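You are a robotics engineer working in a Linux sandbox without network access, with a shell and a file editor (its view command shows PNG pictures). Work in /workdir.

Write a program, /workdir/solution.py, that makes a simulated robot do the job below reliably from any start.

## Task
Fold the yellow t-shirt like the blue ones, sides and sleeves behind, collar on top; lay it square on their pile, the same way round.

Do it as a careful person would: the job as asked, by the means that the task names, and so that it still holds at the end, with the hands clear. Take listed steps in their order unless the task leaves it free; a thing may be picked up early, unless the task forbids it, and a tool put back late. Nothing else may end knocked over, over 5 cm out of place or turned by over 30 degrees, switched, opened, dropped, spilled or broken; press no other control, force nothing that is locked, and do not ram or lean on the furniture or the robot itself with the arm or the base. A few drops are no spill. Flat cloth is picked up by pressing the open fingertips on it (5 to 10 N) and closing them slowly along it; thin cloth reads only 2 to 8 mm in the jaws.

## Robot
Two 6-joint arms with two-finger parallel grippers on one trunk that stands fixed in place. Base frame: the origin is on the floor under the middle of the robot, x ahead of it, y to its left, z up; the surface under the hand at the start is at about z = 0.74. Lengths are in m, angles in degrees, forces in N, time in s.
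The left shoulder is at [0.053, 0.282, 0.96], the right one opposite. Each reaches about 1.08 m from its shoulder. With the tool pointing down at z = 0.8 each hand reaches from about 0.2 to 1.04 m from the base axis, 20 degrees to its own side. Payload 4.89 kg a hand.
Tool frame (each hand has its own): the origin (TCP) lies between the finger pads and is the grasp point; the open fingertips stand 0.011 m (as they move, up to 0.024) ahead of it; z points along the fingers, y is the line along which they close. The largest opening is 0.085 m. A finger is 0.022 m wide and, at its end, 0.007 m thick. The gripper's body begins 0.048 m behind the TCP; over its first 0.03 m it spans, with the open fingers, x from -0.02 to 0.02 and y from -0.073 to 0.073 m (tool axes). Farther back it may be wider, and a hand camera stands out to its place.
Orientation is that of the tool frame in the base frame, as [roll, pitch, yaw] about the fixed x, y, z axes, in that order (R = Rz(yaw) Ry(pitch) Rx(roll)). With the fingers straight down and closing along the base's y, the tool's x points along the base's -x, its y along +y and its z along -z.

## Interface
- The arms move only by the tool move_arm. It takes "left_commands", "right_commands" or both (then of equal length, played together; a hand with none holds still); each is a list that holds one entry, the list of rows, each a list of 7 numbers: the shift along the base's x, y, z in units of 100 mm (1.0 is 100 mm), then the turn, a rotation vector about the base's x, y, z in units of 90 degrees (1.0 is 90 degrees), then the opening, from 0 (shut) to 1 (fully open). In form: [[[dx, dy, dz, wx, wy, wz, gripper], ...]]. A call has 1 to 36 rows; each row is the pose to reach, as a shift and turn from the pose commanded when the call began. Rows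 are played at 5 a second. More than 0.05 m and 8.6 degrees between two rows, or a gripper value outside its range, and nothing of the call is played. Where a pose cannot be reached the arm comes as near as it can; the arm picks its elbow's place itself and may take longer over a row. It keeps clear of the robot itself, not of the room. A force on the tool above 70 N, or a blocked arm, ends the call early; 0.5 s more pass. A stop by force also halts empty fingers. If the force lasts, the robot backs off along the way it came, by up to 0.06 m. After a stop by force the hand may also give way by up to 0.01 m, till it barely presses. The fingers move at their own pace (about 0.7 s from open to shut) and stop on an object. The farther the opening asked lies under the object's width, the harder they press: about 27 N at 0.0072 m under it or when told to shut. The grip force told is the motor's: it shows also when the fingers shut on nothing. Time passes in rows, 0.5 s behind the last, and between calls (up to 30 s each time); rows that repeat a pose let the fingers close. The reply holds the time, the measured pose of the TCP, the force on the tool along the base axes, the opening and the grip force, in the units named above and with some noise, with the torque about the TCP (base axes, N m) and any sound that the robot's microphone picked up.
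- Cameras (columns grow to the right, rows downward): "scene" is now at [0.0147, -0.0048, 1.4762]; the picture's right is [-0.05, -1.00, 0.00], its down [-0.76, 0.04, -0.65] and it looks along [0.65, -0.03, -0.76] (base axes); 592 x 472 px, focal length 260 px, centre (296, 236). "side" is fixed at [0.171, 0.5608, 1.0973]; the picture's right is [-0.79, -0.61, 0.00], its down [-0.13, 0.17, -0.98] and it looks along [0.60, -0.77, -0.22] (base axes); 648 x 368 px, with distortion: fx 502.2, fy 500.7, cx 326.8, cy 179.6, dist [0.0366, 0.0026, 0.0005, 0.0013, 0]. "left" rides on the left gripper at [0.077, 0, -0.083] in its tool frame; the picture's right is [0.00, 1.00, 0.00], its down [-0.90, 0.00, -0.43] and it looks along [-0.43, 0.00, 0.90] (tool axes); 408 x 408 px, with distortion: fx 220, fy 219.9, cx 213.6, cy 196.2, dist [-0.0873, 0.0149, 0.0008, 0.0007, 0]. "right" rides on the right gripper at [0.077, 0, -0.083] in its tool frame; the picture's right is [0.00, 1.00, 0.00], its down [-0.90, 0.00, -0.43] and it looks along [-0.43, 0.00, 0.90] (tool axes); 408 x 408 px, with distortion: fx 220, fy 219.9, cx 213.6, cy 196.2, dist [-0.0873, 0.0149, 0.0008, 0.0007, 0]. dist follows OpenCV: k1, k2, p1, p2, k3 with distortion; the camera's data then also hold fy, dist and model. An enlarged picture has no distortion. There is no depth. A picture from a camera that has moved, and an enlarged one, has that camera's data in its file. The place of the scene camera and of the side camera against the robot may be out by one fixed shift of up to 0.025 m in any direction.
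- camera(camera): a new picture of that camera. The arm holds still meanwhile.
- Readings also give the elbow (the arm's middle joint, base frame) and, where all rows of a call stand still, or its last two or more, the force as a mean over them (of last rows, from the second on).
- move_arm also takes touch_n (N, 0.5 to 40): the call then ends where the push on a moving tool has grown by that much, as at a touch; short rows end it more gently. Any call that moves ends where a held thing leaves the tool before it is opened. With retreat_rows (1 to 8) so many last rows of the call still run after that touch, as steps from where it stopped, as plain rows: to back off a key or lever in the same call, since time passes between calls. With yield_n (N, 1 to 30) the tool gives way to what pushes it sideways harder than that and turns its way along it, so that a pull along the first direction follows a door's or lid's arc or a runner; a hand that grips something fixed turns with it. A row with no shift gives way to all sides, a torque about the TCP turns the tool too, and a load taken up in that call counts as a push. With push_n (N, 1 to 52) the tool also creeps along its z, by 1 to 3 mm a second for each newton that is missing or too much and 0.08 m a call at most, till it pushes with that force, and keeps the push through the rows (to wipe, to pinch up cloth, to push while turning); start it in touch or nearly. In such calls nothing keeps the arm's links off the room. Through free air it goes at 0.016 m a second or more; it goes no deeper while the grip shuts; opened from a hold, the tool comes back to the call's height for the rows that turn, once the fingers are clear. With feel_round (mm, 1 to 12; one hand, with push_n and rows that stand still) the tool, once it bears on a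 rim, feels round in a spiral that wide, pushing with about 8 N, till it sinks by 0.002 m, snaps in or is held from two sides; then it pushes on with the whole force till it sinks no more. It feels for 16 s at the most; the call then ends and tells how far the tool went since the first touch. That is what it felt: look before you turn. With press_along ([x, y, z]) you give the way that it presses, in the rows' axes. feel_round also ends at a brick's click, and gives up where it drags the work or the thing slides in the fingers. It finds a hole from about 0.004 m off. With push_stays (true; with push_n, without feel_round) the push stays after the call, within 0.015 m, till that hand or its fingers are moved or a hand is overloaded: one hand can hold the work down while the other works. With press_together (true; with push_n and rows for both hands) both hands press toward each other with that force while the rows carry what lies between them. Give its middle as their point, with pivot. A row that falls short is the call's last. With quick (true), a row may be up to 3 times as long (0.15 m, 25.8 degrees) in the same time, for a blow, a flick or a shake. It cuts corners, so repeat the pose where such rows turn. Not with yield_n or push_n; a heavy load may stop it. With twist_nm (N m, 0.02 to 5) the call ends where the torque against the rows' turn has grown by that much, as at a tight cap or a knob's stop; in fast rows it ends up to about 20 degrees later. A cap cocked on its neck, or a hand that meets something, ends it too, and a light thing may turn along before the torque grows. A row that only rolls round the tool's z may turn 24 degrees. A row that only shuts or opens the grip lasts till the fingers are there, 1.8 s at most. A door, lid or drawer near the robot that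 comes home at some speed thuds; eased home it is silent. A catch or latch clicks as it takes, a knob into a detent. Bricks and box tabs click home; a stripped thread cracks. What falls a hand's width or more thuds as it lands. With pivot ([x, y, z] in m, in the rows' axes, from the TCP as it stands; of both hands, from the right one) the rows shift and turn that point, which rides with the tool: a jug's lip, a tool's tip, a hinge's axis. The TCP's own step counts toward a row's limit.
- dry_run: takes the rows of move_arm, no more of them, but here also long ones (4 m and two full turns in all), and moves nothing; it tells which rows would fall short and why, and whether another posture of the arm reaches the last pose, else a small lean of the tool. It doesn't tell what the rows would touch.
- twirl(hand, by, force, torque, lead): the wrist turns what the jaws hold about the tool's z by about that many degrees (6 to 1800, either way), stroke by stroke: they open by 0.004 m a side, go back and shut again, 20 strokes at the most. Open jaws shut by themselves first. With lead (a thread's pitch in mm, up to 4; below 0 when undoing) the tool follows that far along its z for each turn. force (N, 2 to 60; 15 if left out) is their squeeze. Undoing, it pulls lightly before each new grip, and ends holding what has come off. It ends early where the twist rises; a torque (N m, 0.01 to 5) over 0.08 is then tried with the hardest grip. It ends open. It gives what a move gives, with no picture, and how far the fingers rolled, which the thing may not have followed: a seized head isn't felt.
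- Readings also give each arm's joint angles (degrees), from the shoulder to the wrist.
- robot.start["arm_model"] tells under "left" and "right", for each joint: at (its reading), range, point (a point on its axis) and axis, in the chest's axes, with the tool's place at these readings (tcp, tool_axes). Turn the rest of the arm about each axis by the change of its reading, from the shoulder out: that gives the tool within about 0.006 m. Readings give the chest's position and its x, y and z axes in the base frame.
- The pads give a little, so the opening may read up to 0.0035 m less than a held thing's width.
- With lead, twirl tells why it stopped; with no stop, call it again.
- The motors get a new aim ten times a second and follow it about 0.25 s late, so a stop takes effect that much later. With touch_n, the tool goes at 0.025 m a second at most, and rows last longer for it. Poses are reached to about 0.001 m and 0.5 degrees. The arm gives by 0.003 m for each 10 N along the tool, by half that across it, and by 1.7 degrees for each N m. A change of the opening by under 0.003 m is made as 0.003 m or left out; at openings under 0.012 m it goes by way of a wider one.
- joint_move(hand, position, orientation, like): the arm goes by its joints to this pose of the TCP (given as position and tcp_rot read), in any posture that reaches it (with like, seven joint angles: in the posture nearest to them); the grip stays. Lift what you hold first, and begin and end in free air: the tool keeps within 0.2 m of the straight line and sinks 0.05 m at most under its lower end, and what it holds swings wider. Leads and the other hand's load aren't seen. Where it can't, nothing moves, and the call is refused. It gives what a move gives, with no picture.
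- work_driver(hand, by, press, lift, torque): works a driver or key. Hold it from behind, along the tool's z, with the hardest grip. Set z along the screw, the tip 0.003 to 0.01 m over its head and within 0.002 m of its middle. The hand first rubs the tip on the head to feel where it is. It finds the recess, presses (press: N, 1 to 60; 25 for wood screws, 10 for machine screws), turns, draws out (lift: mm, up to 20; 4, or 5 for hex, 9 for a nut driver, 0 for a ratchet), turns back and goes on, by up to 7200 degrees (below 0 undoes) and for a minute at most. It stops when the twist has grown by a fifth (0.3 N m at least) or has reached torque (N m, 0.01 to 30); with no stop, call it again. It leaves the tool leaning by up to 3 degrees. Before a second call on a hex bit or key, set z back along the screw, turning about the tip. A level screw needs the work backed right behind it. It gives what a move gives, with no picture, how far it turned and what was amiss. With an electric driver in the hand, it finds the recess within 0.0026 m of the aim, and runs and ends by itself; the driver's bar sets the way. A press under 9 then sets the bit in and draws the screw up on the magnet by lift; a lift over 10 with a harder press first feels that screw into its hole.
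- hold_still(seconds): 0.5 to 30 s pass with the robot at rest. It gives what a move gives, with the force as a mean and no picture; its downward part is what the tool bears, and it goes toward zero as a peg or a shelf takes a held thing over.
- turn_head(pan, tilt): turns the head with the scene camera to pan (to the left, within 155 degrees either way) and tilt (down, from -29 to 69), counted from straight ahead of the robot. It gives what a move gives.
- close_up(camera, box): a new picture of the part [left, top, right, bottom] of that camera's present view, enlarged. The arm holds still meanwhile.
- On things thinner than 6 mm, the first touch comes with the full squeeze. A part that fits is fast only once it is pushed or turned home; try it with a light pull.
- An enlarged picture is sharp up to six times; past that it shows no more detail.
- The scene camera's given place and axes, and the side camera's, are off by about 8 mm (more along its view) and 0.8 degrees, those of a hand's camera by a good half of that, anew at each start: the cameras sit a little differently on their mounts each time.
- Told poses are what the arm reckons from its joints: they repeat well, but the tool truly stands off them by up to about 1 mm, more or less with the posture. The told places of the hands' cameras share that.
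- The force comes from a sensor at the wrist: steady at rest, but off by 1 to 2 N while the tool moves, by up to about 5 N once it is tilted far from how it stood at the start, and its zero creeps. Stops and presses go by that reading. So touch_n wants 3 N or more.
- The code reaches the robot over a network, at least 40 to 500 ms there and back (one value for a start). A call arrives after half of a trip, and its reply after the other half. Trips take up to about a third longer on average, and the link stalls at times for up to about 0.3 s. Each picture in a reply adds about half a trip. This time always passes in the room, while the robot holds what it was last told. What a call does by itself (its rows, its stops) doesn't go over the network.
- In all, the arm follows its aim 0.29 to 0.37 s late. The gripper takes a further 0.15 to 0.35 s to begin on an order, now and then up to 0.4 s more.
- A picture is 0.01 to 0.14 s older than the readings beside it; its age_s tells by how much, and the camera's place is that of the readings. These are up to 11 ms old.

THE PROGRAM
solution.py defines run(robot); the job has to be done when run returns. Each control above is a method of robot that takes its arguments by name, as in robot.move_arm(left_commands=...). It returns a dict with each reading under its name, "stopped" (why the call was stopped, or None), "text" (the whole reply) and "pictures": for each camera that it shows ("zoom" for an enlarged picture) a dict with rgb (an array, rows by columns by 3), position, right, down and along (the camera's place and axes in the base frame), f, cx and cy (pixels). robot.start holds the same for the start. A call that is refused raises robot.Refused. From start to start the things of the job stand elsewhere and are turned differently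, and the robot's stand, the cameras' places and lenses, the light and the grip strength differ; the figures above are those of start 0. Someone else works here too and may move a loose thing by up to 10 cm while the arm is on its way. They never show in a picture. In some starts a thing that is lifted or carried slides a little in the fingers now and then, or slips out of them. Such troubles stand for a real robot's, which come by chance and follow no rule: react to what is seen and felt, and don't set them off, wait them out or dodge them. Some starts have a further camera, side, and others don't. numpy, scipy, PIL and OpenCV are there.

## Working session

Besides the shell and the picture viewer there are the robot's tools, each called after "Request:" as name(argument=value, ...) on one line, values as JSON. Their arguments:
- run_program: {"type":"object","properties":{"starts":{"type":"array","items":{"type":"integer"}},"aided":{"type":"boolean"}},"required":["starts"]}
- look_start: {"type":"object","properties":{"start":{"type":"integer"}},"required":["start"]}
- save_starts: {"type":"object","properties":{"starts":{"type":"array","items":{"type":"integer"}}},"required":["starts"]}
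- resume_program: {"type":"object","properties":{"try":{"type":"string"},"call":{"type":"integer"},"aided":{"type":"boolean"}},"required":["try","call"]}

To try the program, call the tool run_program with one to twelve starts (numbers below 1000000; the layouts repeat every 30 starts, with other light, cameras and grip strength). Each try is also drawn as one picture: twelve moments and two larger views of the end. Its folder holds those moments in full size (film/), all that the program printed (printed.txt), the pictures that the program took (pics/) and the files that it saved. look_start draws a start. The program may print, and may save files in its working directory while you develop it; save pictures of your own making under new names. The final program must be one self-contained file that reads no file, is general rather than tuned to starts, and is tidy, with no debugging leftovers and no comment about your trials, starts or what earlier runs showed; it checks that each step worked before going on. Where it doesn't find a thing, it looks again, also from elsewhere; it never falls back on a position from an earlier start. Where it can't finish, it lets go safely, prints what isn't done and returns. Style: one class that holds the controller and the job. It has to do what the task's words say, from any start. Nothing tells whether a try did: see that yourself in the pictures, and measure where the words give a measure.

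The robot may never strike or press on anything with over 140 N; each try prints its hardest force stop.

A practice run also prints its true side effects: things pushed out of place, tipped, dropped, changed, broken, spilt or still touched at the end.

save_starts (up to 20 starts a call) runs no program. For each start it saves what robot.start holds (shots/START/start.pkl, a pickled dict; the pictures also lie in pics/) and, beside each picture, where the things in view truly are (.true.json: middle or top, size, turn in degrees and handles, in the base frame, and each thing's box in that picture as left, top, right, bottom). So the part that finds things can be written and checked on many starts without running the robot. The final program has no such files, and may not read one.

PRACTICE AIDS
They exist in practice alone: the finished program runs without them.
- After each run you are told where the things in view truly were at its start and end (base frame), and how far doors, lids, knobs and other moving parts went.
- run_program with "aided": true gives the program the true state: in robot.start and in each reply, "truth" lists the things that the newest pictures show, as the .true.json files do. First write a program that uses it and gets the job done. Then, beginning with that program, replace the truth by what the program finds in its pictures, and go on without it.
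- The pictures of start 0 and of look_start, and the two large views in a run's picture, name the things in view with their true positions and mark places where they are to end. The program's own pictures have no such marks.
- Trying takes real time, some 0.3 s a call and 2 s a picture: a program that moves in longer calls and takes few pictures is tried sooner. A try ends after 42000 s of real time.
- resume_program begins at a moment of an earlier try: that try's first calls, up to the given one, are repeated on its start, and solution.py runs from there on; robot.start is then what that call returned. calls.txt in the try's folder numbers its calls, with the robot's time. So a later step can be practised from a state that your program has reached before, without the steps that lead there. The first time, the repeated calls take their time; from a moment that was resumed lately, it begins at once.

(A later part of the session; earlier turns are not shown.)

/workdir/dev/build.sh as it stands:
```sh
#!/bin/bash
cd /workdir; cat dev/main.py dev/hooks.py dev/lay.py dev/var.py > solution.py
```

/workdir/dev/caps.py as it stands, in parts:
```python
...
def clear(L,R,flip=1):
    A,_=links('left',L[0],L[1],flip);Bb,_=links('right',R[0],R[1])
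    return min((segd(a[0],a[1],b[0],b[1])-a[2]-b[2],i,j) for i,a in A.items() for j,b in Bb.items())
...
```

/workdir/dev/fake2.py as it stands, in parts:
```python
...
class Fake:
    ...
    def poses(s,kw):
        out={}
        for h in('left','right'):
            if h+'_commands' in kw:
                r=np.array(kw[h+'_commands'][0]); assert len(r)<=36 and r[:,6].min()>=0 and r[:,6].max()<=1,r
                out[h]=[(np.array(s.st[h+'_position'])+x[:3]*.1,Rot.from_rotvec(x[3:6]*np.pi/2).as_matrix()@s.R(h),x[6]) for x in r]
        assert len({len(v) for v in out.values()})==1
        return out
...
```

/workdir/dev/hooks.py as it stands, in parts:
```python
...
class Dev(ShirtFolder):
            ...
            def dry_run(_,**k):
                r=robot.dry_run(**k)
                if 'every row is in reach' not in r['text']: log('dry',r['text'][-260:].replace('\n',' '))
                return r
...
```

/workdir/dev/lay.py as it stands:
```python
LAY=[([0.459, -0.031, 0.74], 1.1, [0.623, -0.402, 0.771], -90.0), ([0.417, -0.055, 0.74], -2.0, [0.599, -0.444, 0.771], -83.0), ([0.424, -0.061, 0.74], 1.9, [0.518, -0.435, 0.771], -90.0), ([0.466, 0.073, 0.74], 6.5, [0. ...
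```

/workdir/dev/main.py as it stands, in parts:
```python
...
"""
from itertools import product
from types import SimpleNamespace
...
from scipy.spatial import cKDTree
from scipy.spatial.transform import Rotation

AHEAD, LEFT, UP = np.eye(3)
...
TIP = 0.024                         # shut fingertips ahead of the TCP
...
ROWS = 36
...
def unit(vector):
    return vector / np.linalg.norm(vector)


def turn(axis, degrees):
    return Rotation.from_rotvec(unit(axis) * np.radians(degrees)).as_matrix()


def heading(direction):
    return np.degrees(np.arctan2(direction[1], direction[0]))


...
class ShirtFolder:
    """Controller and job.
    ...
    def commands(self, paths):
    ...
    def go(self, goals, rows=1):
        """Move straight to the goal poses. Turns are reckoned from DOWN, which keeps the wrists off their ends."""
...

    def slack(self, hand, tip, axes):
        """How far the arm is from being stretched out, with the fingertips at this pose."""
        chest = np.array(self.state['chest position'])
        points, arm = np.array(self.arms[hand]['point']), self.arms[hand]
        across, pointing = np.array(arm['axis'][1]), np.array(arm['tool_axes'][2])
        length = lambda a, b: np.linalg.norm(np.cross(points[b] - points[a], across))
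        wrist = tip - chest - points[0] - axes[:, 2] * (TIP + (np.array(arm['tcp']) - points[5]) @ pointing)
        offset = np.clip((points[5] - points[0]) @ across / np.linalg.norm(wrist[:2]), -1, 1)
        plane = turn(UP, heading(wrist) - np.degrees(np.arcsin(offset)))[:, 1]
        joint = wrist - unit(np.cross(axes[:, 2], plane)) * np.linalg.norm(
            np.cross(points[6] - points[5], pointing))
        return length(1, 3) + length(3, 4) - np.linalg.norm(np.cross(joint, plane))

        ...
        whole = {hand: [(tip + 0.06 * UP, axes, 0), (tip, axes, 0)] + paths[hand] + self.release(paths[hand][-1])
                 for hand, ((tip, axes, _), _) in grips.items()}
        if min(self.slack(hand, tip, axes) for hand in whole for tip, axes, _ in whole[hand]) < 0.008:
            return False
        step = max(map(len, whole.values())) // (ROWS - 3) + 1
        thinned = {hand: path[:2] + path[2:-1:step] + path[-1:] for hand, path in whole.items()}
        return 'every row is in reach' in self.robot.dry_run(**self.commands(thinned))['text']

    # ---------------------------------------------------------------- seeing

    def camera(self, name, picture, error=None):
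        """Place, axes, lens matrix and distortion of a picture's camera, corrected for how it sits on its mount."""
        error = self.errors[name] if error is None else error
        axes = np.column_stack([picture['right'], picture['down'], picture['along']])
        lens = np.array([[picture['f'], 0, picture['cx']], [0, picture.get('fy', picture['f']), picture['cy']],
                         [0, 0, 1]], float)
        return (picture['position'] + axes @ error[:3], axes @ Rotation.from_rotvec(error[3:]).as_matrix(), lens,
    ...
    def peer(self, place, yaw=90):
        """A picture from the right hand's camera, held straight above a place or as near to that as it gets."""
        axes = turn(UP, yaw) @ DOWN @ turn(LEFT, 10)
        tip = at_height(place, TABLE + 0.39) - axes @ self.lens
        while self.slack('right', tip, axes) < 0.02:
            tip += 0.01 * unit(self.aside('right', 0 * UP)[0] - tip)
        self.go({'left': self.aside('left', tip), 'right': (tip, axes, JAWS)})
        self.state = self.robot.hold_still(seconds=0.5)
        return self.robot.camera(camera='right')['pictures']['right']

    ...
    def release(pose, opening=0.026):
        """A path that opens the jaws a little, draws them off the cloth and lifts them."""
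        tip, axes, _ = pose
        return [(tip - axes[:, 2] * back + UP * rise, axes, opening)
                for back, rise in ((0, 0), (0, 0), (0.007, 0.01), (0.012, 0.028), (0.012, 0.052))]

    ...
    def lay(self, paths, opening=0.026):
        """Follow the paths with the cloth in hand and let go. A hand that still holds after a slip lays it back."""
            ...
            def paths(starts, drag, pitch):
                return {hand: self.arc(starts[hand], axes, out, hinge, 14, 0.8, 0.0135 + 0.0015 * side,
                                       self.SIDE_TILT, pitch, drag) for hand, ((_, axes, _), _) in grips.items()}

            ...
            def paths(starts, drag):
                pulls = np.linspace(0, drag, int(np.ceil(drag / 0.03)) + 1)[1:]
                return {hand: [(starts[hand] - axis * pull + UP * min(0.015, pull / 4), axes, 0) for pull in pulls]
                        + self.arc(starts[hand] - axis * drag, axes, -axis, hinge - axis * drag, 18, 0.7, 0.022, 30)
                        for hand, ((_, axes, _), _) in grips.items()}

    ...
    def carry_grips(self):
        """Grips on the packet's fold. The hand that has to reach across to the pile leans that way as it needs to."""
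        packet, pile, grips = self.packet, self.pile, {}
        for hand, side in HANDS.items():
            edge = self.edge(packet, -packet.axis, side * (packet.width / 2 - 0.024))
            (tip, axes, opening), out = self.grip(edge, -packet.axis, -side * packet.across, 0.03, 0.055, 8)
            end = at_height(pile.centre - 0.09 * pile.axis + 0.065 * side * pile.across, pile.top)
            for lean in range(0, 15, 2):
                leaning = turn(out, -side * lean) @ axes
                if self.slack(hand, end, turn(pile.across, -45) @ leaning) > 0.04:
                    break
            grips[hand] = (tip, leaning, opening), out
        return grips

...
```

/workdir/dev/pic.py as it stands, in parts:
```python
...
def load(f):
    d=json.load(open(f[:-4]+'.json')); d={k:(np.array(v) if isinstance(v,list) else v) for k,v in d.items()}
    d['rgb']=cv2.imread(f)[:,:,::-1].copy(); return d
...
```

View /workdir/dev/m.png

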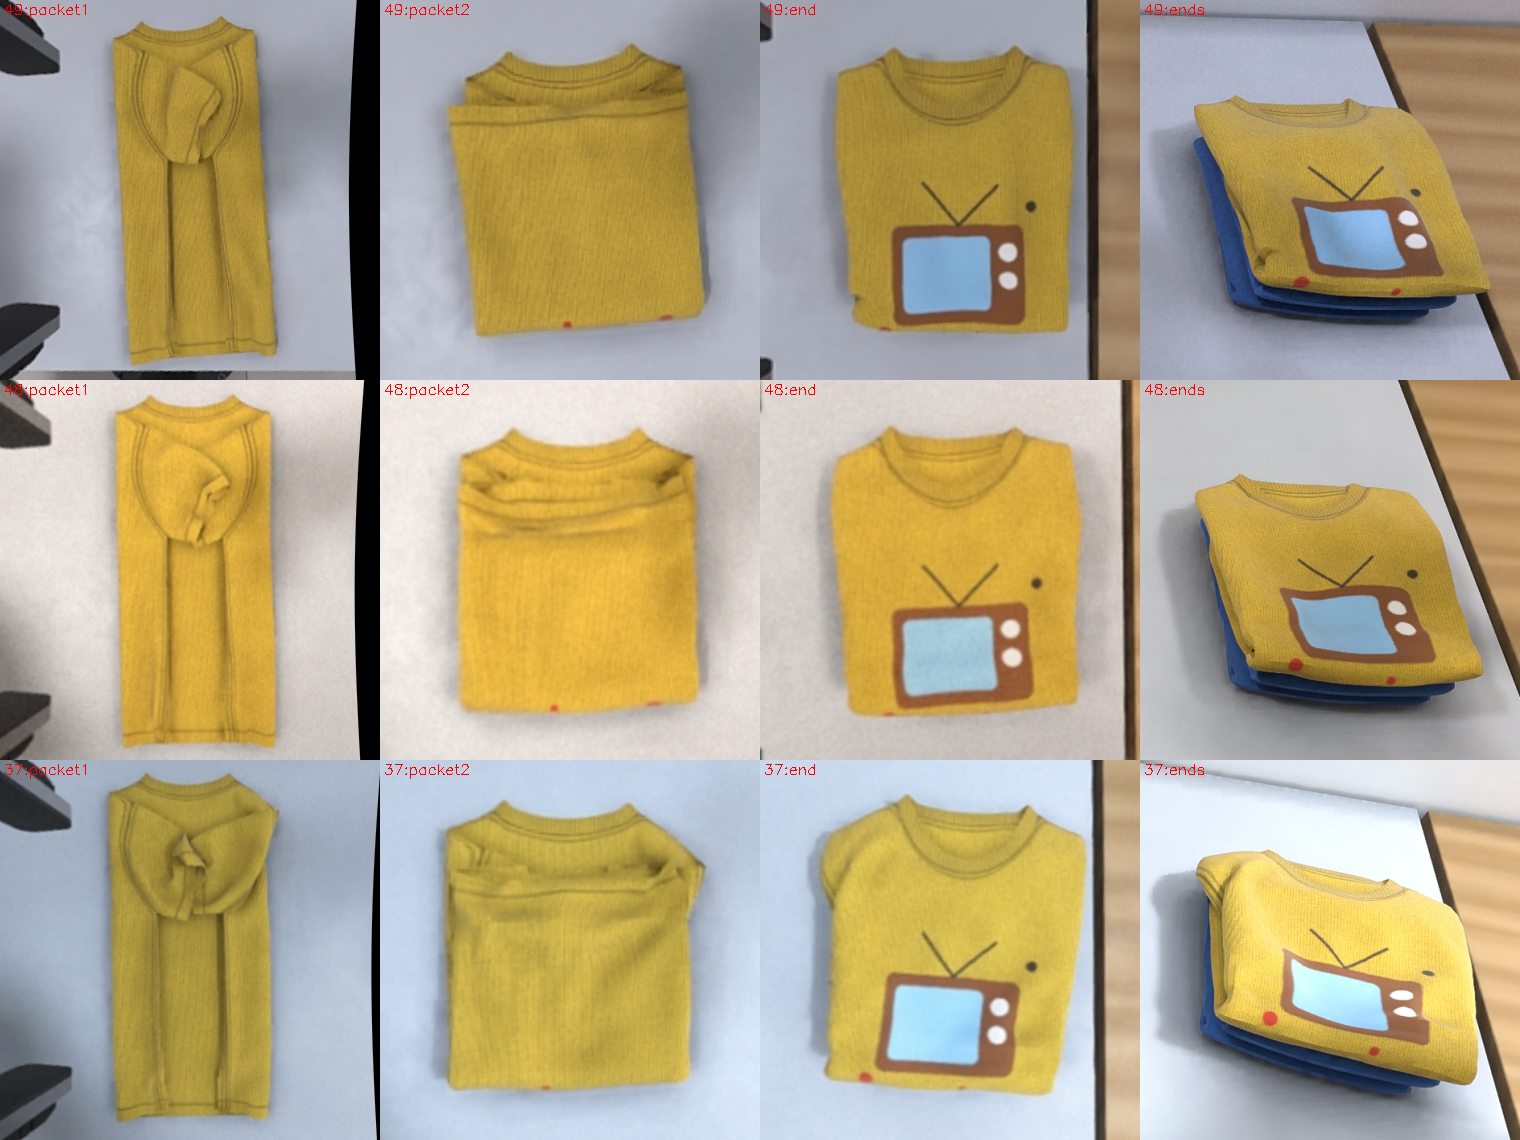

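```bash
cd /workdir; cp dev/main.py dev/main_012.py; python3 - <<'E'
import re
s=open('dev/main.py').read()
a=s.index("    def slack(self"); b=s.index("    # ---------------------------------------------------------------- seeing")
s=s[:a]+'''    def posture(self, hand, tip, axes):
        """The arm at a pose: how far it is from being stretched out, and points along its upper arm and its wrist."""
        arm = self.arms[hand]
        points, across, pointing = np.array(arm['point']), np.array(arm['axis'][1]), np.array(arm['tool_axes'][2])
        base = points[0] + self.state['chest position']
        upper, fore = np.linalg.norm(np.cross(points[[3, 4]] - points[[1, 3]], across), axis=1)
        wrist = tip - base - axes[:, 2] * (TIP + (arm['tcp'] - points[5]) @ pointing)
        offset = np.clip((points[5] - points[0]) @ across / np.linalg.norm(wrist[:2]), -1, 1)
        normal = turn(UP, heading(wrist) - np.degrees(np.arcsin(offset)))[:, 1]
        joint = wrist - unit(np.cross(axes[:, 2], normal)) * np.linalg.norm(np.cross(points[6] - points[5], pointing))
        reach = joint - normal * (joint @ normal)
        span = np.linalg.norm(reach)
        rise = np.arccos(np.clip((upper ** 2 + span ** 2 - fore ** 2) / (2 * upper * span), -1, 1))
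        shoulder = base + normal * ((points[1] - points[0]) @ across)
        elbow = shoulder + turn(normal, -np.degrees(rise)) @ reach * upper / span
        return SimpleNamespace(slack=upper + fore - span, upper=np.linspace(shoulder, elbow, 15),
                               wrist=base + np.linspace(joint, wrist, 5).clip(-9, 9))

    def roomy(self, poses):
        """Whether the arms reach these poses with something to spare and keep well away from each other."""
        arms = [self.posture(hand, tip, axes) for hand, (tip, axes, _) in poses.items()]
        return (all(arm.slack > 0.008 for arm in arms)
                and all(cdist(one.wrist, other.upper).min() > 0.125 and cdist(one.wrist, other.wrist).min() > 0.11
                        for one, other in permutations(arms, 2)))

    def feasible(self, grips, paths):
        """Whether the hands can come down to their grips, follow their paths and let go."""
        whole = {hand: [(tip + 0.06 * UP, axes, 0), (tip, axes, 0)] + paths[hand] + self.release(paths[hand][-1])
                 for hand, ((tip, axes, _), _) in grips.items()}
        if not all(self.roomy(dict(zip(whole, poses))) for poses in list(zip(*whole.values()))[::-1]):
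            return False
        step = max(map(len, whole.values())) // (ROWS - 3) + 1
        thinned = {hand: path[:2] + path[2:-1:step] + path[-1:] for hand, path in whole.items()}
        return 'every row is in reach' in self.robot.dry_run(**self.commands(thinned))['text']

'''+s[b:]
s=s.replace(".clip(-9, 9)","")
s=s.replace("from itertools import product","from itertools import permutations, product").replace("from scipy.spatial.transform","from scipy.spatial.distance import cdist\nfrom scipy.spatial.transform")
s=s.replace("self.slack('right', tip, axes) < 0.02","self.posture('right', tip, axes).slack < 0.02")
s=s.replace("self.slack(hand, end, turn(pile.across, -45) @ leaning) > 0.04","self.posture(hand, end, turn(pile.across, -45) @ leaning).slack > 0.04")
open('dev/main.py','w').write(s)
E
cat > /tmp/d1.py <<'E'
import sys;sys.path[:0]=['/workdir/dev']
import pickle,numpy as np,main,caps
from main import *
exec(open('/workdir/dev/lay.py').read())
class R: start=pickle.load(open('/workdir/shots/0/start.pkl','rb'))
f=ShirtFolder(R)
def marg(L,Rr):
    a,b=f.posture('left',*L[:2]),f.posture('right',*Rr[:2])
    return a.slack,b.slack,cdist(a.wrist,b.upper).min(),cdist(a.wrist,b.wrist).min()
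if __name__=='__main__':
  for k in (28,9,17,4,23,10,2,7,19):
    _,_,pc,py=LAY[k]; pu=turn(UP,py+90)[:,0]; v=np.cross(UP,pu); c=np.array([pc[0],pc[1],0.794])-pu*0.09
    def ax(side,lean,tilt):
        x=side*v; return turn(v,-tilt)@turn(pu,-side*lean)@np.column_stack([x,np.cross(x,UP),-UP])
    print(k,pc)
    for ll in (7,14):
      for lt in (7,17,27,37):
        print(' ',ll,lt,end=' ')
        for rl,rt in((7,7),(7,17),(14,7)):
            L=(c+v*0.068,ax(1,ll,lt));Rr=(c-v*0.068,ax(-1,rl,rt))
            print(np.round(marg(L,Rr),3),'%.3f %s %s'%caps.clear(L,Rr),end=' | ')
        print()
E
python3 /tmp/d1.py
```

```text
28 [0.497, -0.484, 0.771]
  7 7 [0.066 0.584 0.175 0.151] 0.065 w2 w2 | [0.066 0.633 0.171 0.167] 0.078 w2 upper | [0.066 0.568 0.171 0.173] 0.079 w2 upper | 
  7 17 [0.086 0.584 0.138 0.135] 0.044 w2 w2 | [0.086 0.633 0.135 0.14 ] 0.045 w2 upper | [0.086 0.568 0.135 0.161] 0.045 w2 upper | 
  7 27 [0.103 0.584 0.106 0.135] 0.016 w2 upper | [0.103 0.633 0.104 0.127] 0.013 w2 upper | [0.103 0.568 0.105 0.164] 0.014 w2 upper | 
  7 37 [0.114 0.584 0.076 0.151] -0.014 w2 upper | [0.114 0.633 0.073 0.13 ] -0.018 w2 upper | [0.114 0.568 0.074 0.179] -0.017 w2 upper | 
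  14 7 [0.093 0.584 0.187 0.18 ] 0.091 body body | [0.093 0.633 0.184 0.192] 0.092 body body | [0.093 0.568 0.185 0.203] 0.094 w2 upper | 
  14 17 [0.112 0.584 0.155 0.167] 0.064 w2 upper | [0.112 0.633 0.153 0.17 ] 0.062 w2 upper | [0.112 0.568 0.154 0.194] 0.063 w2 upper | 
  14 27 [0.127 0.584 0.123 0.167] 0.034 w2 upper | [0.127 0.633 0.122 0.159] 0.031 w2 upper | [0.127 0.568 0.122 0.196] 0.032 w2 upper | 
  14 37 [0.137 0.584 0.094 0.18 ] 0.001 w3 upper | [0.137 0.633 0.091 0.161] -0.005 w3 upper | [0.137 0.568 0.092 0.208] -0.004 w3 upper | 
9 [0.507, -0.428, 0.771]
  7 7 [0.108 0.584 0.196 0.156] 0.071 w2 w2 | [0.108 0.635 0.191 0.173] 0.080 body body | [0.108 0.571 0.192 0.177] 0.089 w2 w2 | 
  7 17 [0.126 0.584 0.16  0.14 ] 0.049 w2 w2 | [0.126 0.635 0.157 0.146] 0.060 w2 w2 | [0.126 0.571 0.157 0.165] 0.067 w2 upper | 
  7 27 [0.14  0.584 0.128 0.139] 0.037 w2 upper | [0.14  0.635 0.124 0.131] 0.033 w2 upper | [0.14  0.571 0.125 0.166] 0.034 w2 upper | 
  7 37 [0.15  0.584 0.096 0.153] 0.006 w2 upper | [0.15  0.635 0.091 0.133] -0.003 w3 upper | [0.15  0.571 0.092 0.181] -0.001 w3 upper | 
  14 7 [0.137 0.584 0.209 0.185] 0.091 body body | [0.137 0.635 0.205 0.198] 0.092 body body | [0.137 0.571 0.206 0.207] 0.102 body body | 
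  14 17 [0.153 0.584 0.177 0.172] 0.081 w2 w2 | [0.153 0.635 0.173 0.175] 0.083 w2 upper | [0.153 0.571 0.174 0.197] 0.083 w2 upper | 
  14 27 [0.166 0.584 0.144 0.171] 0.054 w2 upper | [0.166 0.635 0.14  0.163] 0.048 w3 upper | [0.166 0.571 0.141 0.198] 0.049 w3 upper | 
  14 37 [0.174 0.584 0.112 0.183] 0.015 w3 upper | [0.174 0.635 0.108 0.165] 0.010 w3 upper | [0.174 0.571 0.109 0.21 ] 0.011 w3 upper | 
17 [0.5, -0.422, 0.771]
  7 7 [0.107 0.575 0.177 0.143] 0.055 w2 w2 | [0.107 0.622 0.172 0.159] 0.074 w2 w2 | [0.107 0.557 0.173 0.167] 0.076 w2 w2 | 
  7 17 [0.119 0.575 0.139 0.129] 0.035 w2 w2 | [0.119 0.622 0.136 0.133] 0.043 w2 w2 | [0.119 0.557 0.136 0.157] 0.046 w2 upper | 
  7 27 [0.128 0.575 0.105 0.131] 0.014 w2 upper | [0.128 0.622 0.1   0.121] 0.009 w2 upper | [0.128 0.557 0.101 0.161] 0.011 w2 upper | 
  7 37 [0.133 0.575 0.072 0.149] -0.020 w2 upper | [0.133 0.622 0.065 0.127] -0.025 w2 upper | [0.133 0.557 0.067 0.178] -0.023 w2 upper | 
  14 7 [0.137 0.575 0.187 0.173] 0.083 w2 w2 | [0.137 0.622 0.184 0.184] 0.092 body body | [0.137 0.557 0.185 0.197] 0.095 w2 upper | 
  14 17 [0.148 0.575 0.152 0.161] 0.062 w2 upper | [0.148 0.622 0.148 0.163] 0.058 w2 upper | [0.148 0.557 0.149 0.189] 0.059 w2 upper | 
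  14 27 [0.155 0.575 0.117 0.163] 0.026 w2 upper | [0.155 0.622 0.113 0.153] 0.020 w3 upper | [0.155 0.557 0.114 0.192] 0.022 w3 upper | 
  14 37 [0.159 0.575 0.084 0.178] -0.012 w3 upper | [0.159 0.622 0.077 0.158] -0.021 w3 upper | [0.159 0.557 0.079 0.207] -0.019 w3 upper | 
4 [0.553, -0.51, 0.771]
  7 7 [0.013 0.507 0.208 0.147] 0.060 w2 w2 | [0.013 0.552 0.203 0.165] 0.080 body body | [0.013 0.489 0.203 0.171] 0.081 w2 w2 | 
  7 17 [0.03  0.507 0.17  0.132] 0.039 w2 w2 | [0.03  0.552 0.165 0.139] 0.051 w2 w2 | [0.03  0.489 0.165 0.16 ] 0.066 w2 w2 | 
  7 27 [0.044 0.507 0.135 0.133] 0.036 w2 w2 | [0.044 0.552 0.13  0.125] 0.032 w2 w2 | [0.044 0.489 0.131 0.163] 0.037 w2 upper | 
  7 37 [0.053 0.507 0.106 0.15 ] 0.012 w2 upper | [0.053 0.552 0.098 0.129] 0.005 w2 upper | [0.053 0.489 0.101 0.179] 0.007 w2 upper | 
  14 7 [0.041 0.507 0.213 0.176] 0.088 w2 w2 | [0.041 0.552 0.209 0.19 ] 0.092 body body | [0.041 0.489 0.209 0.201] 0.102 body body | 
  14 17 [0.057 0.507 0.177 0.164] 0.071 w2 w2 | [0.057 0.552 0.172 0.168] 0.079 w2 w2 | [0.057 0.489 0.173 0.192] 0.080 w2 upper | 
  14 27 [0.07  0.507 0.143 0.165] 0.051 w2 upper | [0.07  0.552 0.138 0.157] 0.046 w2 upper | [0.07  0.489 0.139 0.194] 0.048 w2 upper | 
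  14 37 [0.078 0.507 0.113 0.179] 0.022 w2 upper | [0.078 0.552 0.108 0.16 ] 0.018 w2 upper | [0.078 0.489 0.11  0.208] 0.019 w2 upper | 
23 [0.56, -0.492, 0.771]
  7 7 [0.017 0.49  0.205 0.139] 0.050 w2 w2 | [0.017 0.533 0.2   0.156] 0.071 w2 w2 | [0.017 0.469 0.2   0.164] 0.073 w2 w2 | 
  7 17 [0.029 0.49  0.167 0.125] 0.031 w2 w2 | [0.029 0.533 0.162 0.131] 0.041 w2 w2 | [0.029 0.469 0.162 0.155] 0.059 w2 w2 | 
  7 27 [0.039 0.49  0.134 0.129] 0.031 w2 w2 | [0.039 0.533 0.127 0.119] 0.024 w2 w2 | [0.039 0.469 0.128 0.16 ] 0.035 w2 upper | 
  7 37 [0.044 0.49  0.105 0.149] 0.011 w2 upper | [0.044 0.533 0.096 0.126] 0.002 w2 upper | [0.044 0.469 0.1   0.177] 0.006 w2 upper | 
  14 7 [0.047 0.49  0.207 0.168] 0.078 w2 w2 | [0.047 0.533 0.203 0.182] 0.092 body body | [0.047 0.469 0.203 0.195] 0.102 body body | 
  14 17 [0.058 0.49  0.171 0.158] 0.063 w2 w2 | [0.058 0.533 0.165 0.161] 0.069 w2 w2 | [0.058 0.469 0.167 0.187] 0.074 w2 upper | 
  14 27 [0.066 0.49  0.137 0.161] 0.045 w2 upper | [0.066 0.533 0.131 0.152] 0.039 w2 upper | [0.066 0.469 0.133 0.191] 0.041 w2 upper | 
  14 37 [0.07  0.49  0.108 0.176] 0.015 w2 upper | [0.07  0.533 0.1   0.157] 0.009 w2 upper | [0.07  0.469 0.104 0.206] 0.012 w2 upper | 
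10 [0.547, -0.491, 0.771]
  7 7 [0.023 0.502 0.194 0.137] 0.048 w2 w2 | [0.023 0.545 0.188 0.154] 0.068 w2 w2 | [0.023 0.481 0.189 0.163] 0.071 w2 w2 | 
  7 17 [0.035 0.502 0.156 0.124] 0.029 w2 w2 | [0.035 0.545 0.15  0.129] 0.038 w2 w2 | [0.035 0.481 0.151 0.154] 0.057 w2 upper | 
  7 27 [0.044 0.502 0.121 0.128] 0.027 w2 upper | [0.044 0.545 0.114 0.118] 0.020 w2 upper | [0.044 0.481 0.116 0.159] 0.022 w2 upper | 
  7 37 [0.049 0.502 0.091 0.148] -0.003 w2 upper | [0.049 0.545 0.083 0.125] -0.011 w2 upper | [0.049 0.481 0.086 0.177] -0.007 w2 upper | 
  14 7 [0.053 0.502 0.196 0.167] 0.076 w2 w2 | [0.053 0.545 0.192 0.179] 0.092 w2 w2 | [0.053 0.481 0.192 0.193] 0.099 w2 upper | 
  14 17 [0.064 0.502 0.159 0.156] 0.061 w2 w2 | [0.064 0.545 0.154 0.159] 0.062 w2 upper | [0.064 0.481 0.155 0.186] 0.063 w2 upper | 
  14 27 [0.071 0.502 0.124 0.16 ] 0.032 w2 upper | [0.071 0.545 0.119 0.15 ] 0.027 w2 upper | [0.071 0.481 0.121 0.19 ] 0.029 w2 upper | 
  14 37 [0.075 0.502 0.094 0.176] 0.002 w2 upper | [0.075 0.545 0.087 0.156] -0.003 w2 upper | [0.075 0.481 0.091 0.206] -0.001 w2 upper | 
2 [0.518, -0.435, 0.771]
  7 7 [0.096 0.569 0.2   0.155] 0.069 w2 w2 | [0.096 0.619 0.195 0.172] 0.080 body body | [0.096 0.555 0.195 0.177] 0.088 w2 w2 | 
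  7 17 [0.113 0.569 0.163 0.139] 0.048 w2 w2 | [0.113 0.619 0.159 0.145] 0.059 w2 w2 | [0.113 0.555 0.159 0.165] 0.069 w2 upper | 
  7 27 [0.127 0.569 0.13  0.138] 0.040 w2 upper | [0.127 0.619 0.127 0.131] 0.036 w2 upper | [0.127 0.555 0.128 0.166] 0.037 w2 upper | 
  7 37 [0.136 0.569 0.1   0.153] 0.009 w2 upper | [0.136 0.619 0.094 0.132] 0.004 w2 upper | [0.136 0.555 0.096 0.18 ] 0.005 w2 upper | 
  14 7 [0.125 0.569 0.211 0.184] 0.091 body body | [0.125 0.619 0.208 0.197] 0.092 body body | [0.125 0.555 0.208 0.207] 0.102 body body | 
  14 17 [0.141 0.569 0.178 0.171] 0.079 w2 w2 | [0.141 0.619 0.175 0.175] 0.085 w2 upper | [0.141 0.555 0.176 0.197] 0.085 w2 upper | 
  14 27 [0.153 0.569 0.146 0.17 ] 0.056 w2 upper | [0.153 0.619 0.143 0.163] 0.052 w2 upper | [0.153 0.555 0.143 0.198] 0.053 w2 upper | 
  14 37 [0.161 0.569 0.116 0.182] 0.020 w3 upper | [0.161 0.619 0.11  0.164] 0.014 w3 upper | [0.161 0.555 0.112 0.21 ] 0.015 w3 upper | 
7 [0.705, -0.352, 0.771]
  7 7 [0.073 0.408 0.385 0.195] 0.079 body body | [0.073 0.456 0.386 0.206] 0.080 body body | [0.073 0.408 0.382 0.222] 0.091 body body | 
  7 17 [0.102 0.408 0.357 0.185] 0.080 body body | [0.102 0.456 0.358 0.194] 0.079 body body | [0.102 0.408 0.354 0.209] 0.092 body body | 
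  7 27 [0.126 0.408 0.334 0.178] 0.083 body body | [0.126 0.456 0.334 0.183] 0.080 body body | [0.126 0.408 0.33  0.204] 0.094 body body | 
  7 37 [0.144 0.408 0.316 0.185] 0.087 body body | [0.144 0.456 0.315 0.177] 0.083 body body | [0.144 0.408 0.312 0.21 ] 0.098 body body | 
  14 7 [0.096 0.408 0.402 0.226] 0.091 body body | [0.096 0.456 0.402 0.237] 0.092 body body | [0.096 0.408 0.398 0.253] 0.102 body body | 
  14 17 [0.123 0.408 0.375 0.216] 0.092 body body | [0.123 0.456 0.375 0.226] 0.091 body body | [0.123 0.408 0.372 0.241] 0.103 body body | 
  14 27 [0.146 0.408 0.353 0.211] 0.094 body body | [0.146 0.456 0.353 0.214] 0.092 body body | [0.146 0.408 0.35  0.236] 0.105 body body | 
  14 37 [0.163 0.408 0.337 0.216] 0.098 body body | [0.163 0.456 0.335 0.209] 0.094 body body | [0.163 0.408 0.332 0.241] 0.109 body body | 
19 [0.646, -0.466, 0.771]
  7 7 [0.009 0.438 0.297 0.168] 0.079 body body | [0.009 0.485 0.295 0.189] 0.080 body body | [0.009 0.426 0.292 0.191] 0.091 body body | 
  7 17 [0.031 0.438 0.263 0.151] 0.062 w2 w2 | [0.031 0.485 0.26  0.163] 0.079 w2 w2 | [0.031 0.426 0.258 0.177] 0.087 w2 w2 | 
  7 27 [0.048 0.438 0.233 0.148] 0.054 w2 w2 | [0.048 0.485 0.229 0.146] 0.057 w2 w2 | [0.048 0.426 0.228 0.175] 0.081 w2 w2 | 
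  7 37 [0.061 0.438 0.209 0.159] 0.063 w2 w2 | [0.061 0.485 0.204 0.144] 0.050 w2 w2 | [0.061 0.426 0.203 0.186] 0.090 w2 w2 | 
  14 7 [0.036 0.438 0.306 0.196] 0.091 body body | [0.036 0.485 0.304 0.215] 0.092 body body | [0.036 0.426 0.302 0.22 ] 0.102 body body | 
  14 17 [0.056 0.438 0.274 0.182] 0.092 body body | [0.056 0.485 0.271 0.192] 0.091 body body | [0.056 0.426 0.269 0.209] 0.103 body body | 
  14 27 [0.073 0.438 0.245 0.18 ] 0.087 w2 w2 | [0.073 0.485 0.241 0.178] 0.089 w2 w2 | [0.073 0.426 0.24  0.208] 0.105 body body | 
  14 37 [0.083 0.438 0.22  0.189] 0.094 w2 w2 | [0.083 0.485 0.216 0.176] 0.083 w2 w2 | [0.083 0.426 0.215 0.217] 0.109 body body | 
```

```bash
cd /workdir; cat > /tmp/d2.py <<'E'
import sys;sys.path[:0]=['/tmp']
from d1 import *
import json,re
for s in range(6):
  for l in open(f'/workdir/runs/013_start{s}/res.txt'):
    px,py,yaw,ll,lt,rl,rt,sl,t=json.loads(l)
    if (ll,lt)!=(20,20): continue
    pu=turn(UP,yaw)[:,0]; v=np.cross(UP,pu); c=np.array([px,py,0.794])-pu*0.09
    def ax(side,lean,tilt):
        x=side*v; return turn(v,-tilt)@turn(pu,-side*lean)@np.column_stack([x,np.cross(x,UP),-UP])
    m=re.search(r'right hand would fall short: row ([\d, ]+)\(row \d+: ([^;]+);',t)
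    bad=[int(x) for x in re.findall(r'\d+',m.group(1))] if m else []
    k=min(bad) if bad else 18
    p=f.posture('right',c+v*(-0.148+0.01*(k-2)),ax(-1,rl,rt)); q=f.posture('right',c+v*(-0.068),ax(-1,rl,rt))
    print(s,rl,rt,k,'slack %.3f own %.3f  nominal %.3f %.3f'%(p.slack,cdist(p.wrist,p.upper).min(),q.slack,cdist(q.wrist,q.upper).min()),m.group(2) if m else '')
E
python3 /tmp/d2.py | grep -v " 18 slack"
```

```text
0 0 25 6 slack 0.670 own 0.135  nominal 0.688 0.118 the arm would meet the robot's body
0 0 40 2 slack 0.708 own 0.100  nominal 0.764 0.041 the arm would meet the robot's body
0 10 25 12 slack 0.674 own 0.132  nominal 0.663 0.142 the arm would meet the robot's body
0 10 40 3 slack 0.674 own 0.132  nominal 0.730 0.078 the arm would meet the robot's body
0 20 25 17 slack 0.670 own 0.136  nominal 0.629 0.173 the arm would meet the robot's body
0 20 40 2 slack 0.615 own 0.186  nominal 0.683 0.123 joint 6 at its end (1 is at the shoulder)
1 0 40 11 slack 0.670 own 0.136  nominal 0.664 0.141 the arm would meet the robot's body
1 10 40 15 slack 0.668 own 0.138  nominal 0.634 0.169 the arm would meet the robot's body
2 0 25 6 slack 0.673 own 0.132  nominal 0.689 0.118 the arm would meet the robot's body
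2 0 40 2 slack 0.717 own 0.092  nominal 0.764 0.040 the arm would meet the robot's body
2 10 25 11 slack 0.672 own 0.134  nominal 0.667 0.138 the arm would meet the robot's body
2 10 40 2 slack 0.677 own 0.129  nominal 0.737 0.070 the arm would meet the robot's body
2 20 25 17 slack 0.673 own 0.133  nominal 0.636 0.167 the arm would meet the robot's body
2 20 40 2 slack 0.628 own 0.175  nominal 0.693 0.114 joint 6 at its end (1 is at the shoulder)
3 0 40 14 slack 0.668 own 0.138  nominal 0.641 0.162 the arm would meet the robot's body
3 20 40 2 slack 0.491 own 0.286  nominal 0.561 0.232 joint 6 at its end (1 is at the shoulder)
5 0 40 2 slack 0.706 own 0.102  nominal 0.712 0.096 the arm would meet the robot's body
5 10 40 2 slack 0.691 own 0.116  nominal 0.716 0.092 the arm would meet the robot's body
5 20 40 4 slack 0.671 own 0.135  nominal 0.701 0.107 the arm would meet the robot's body
```

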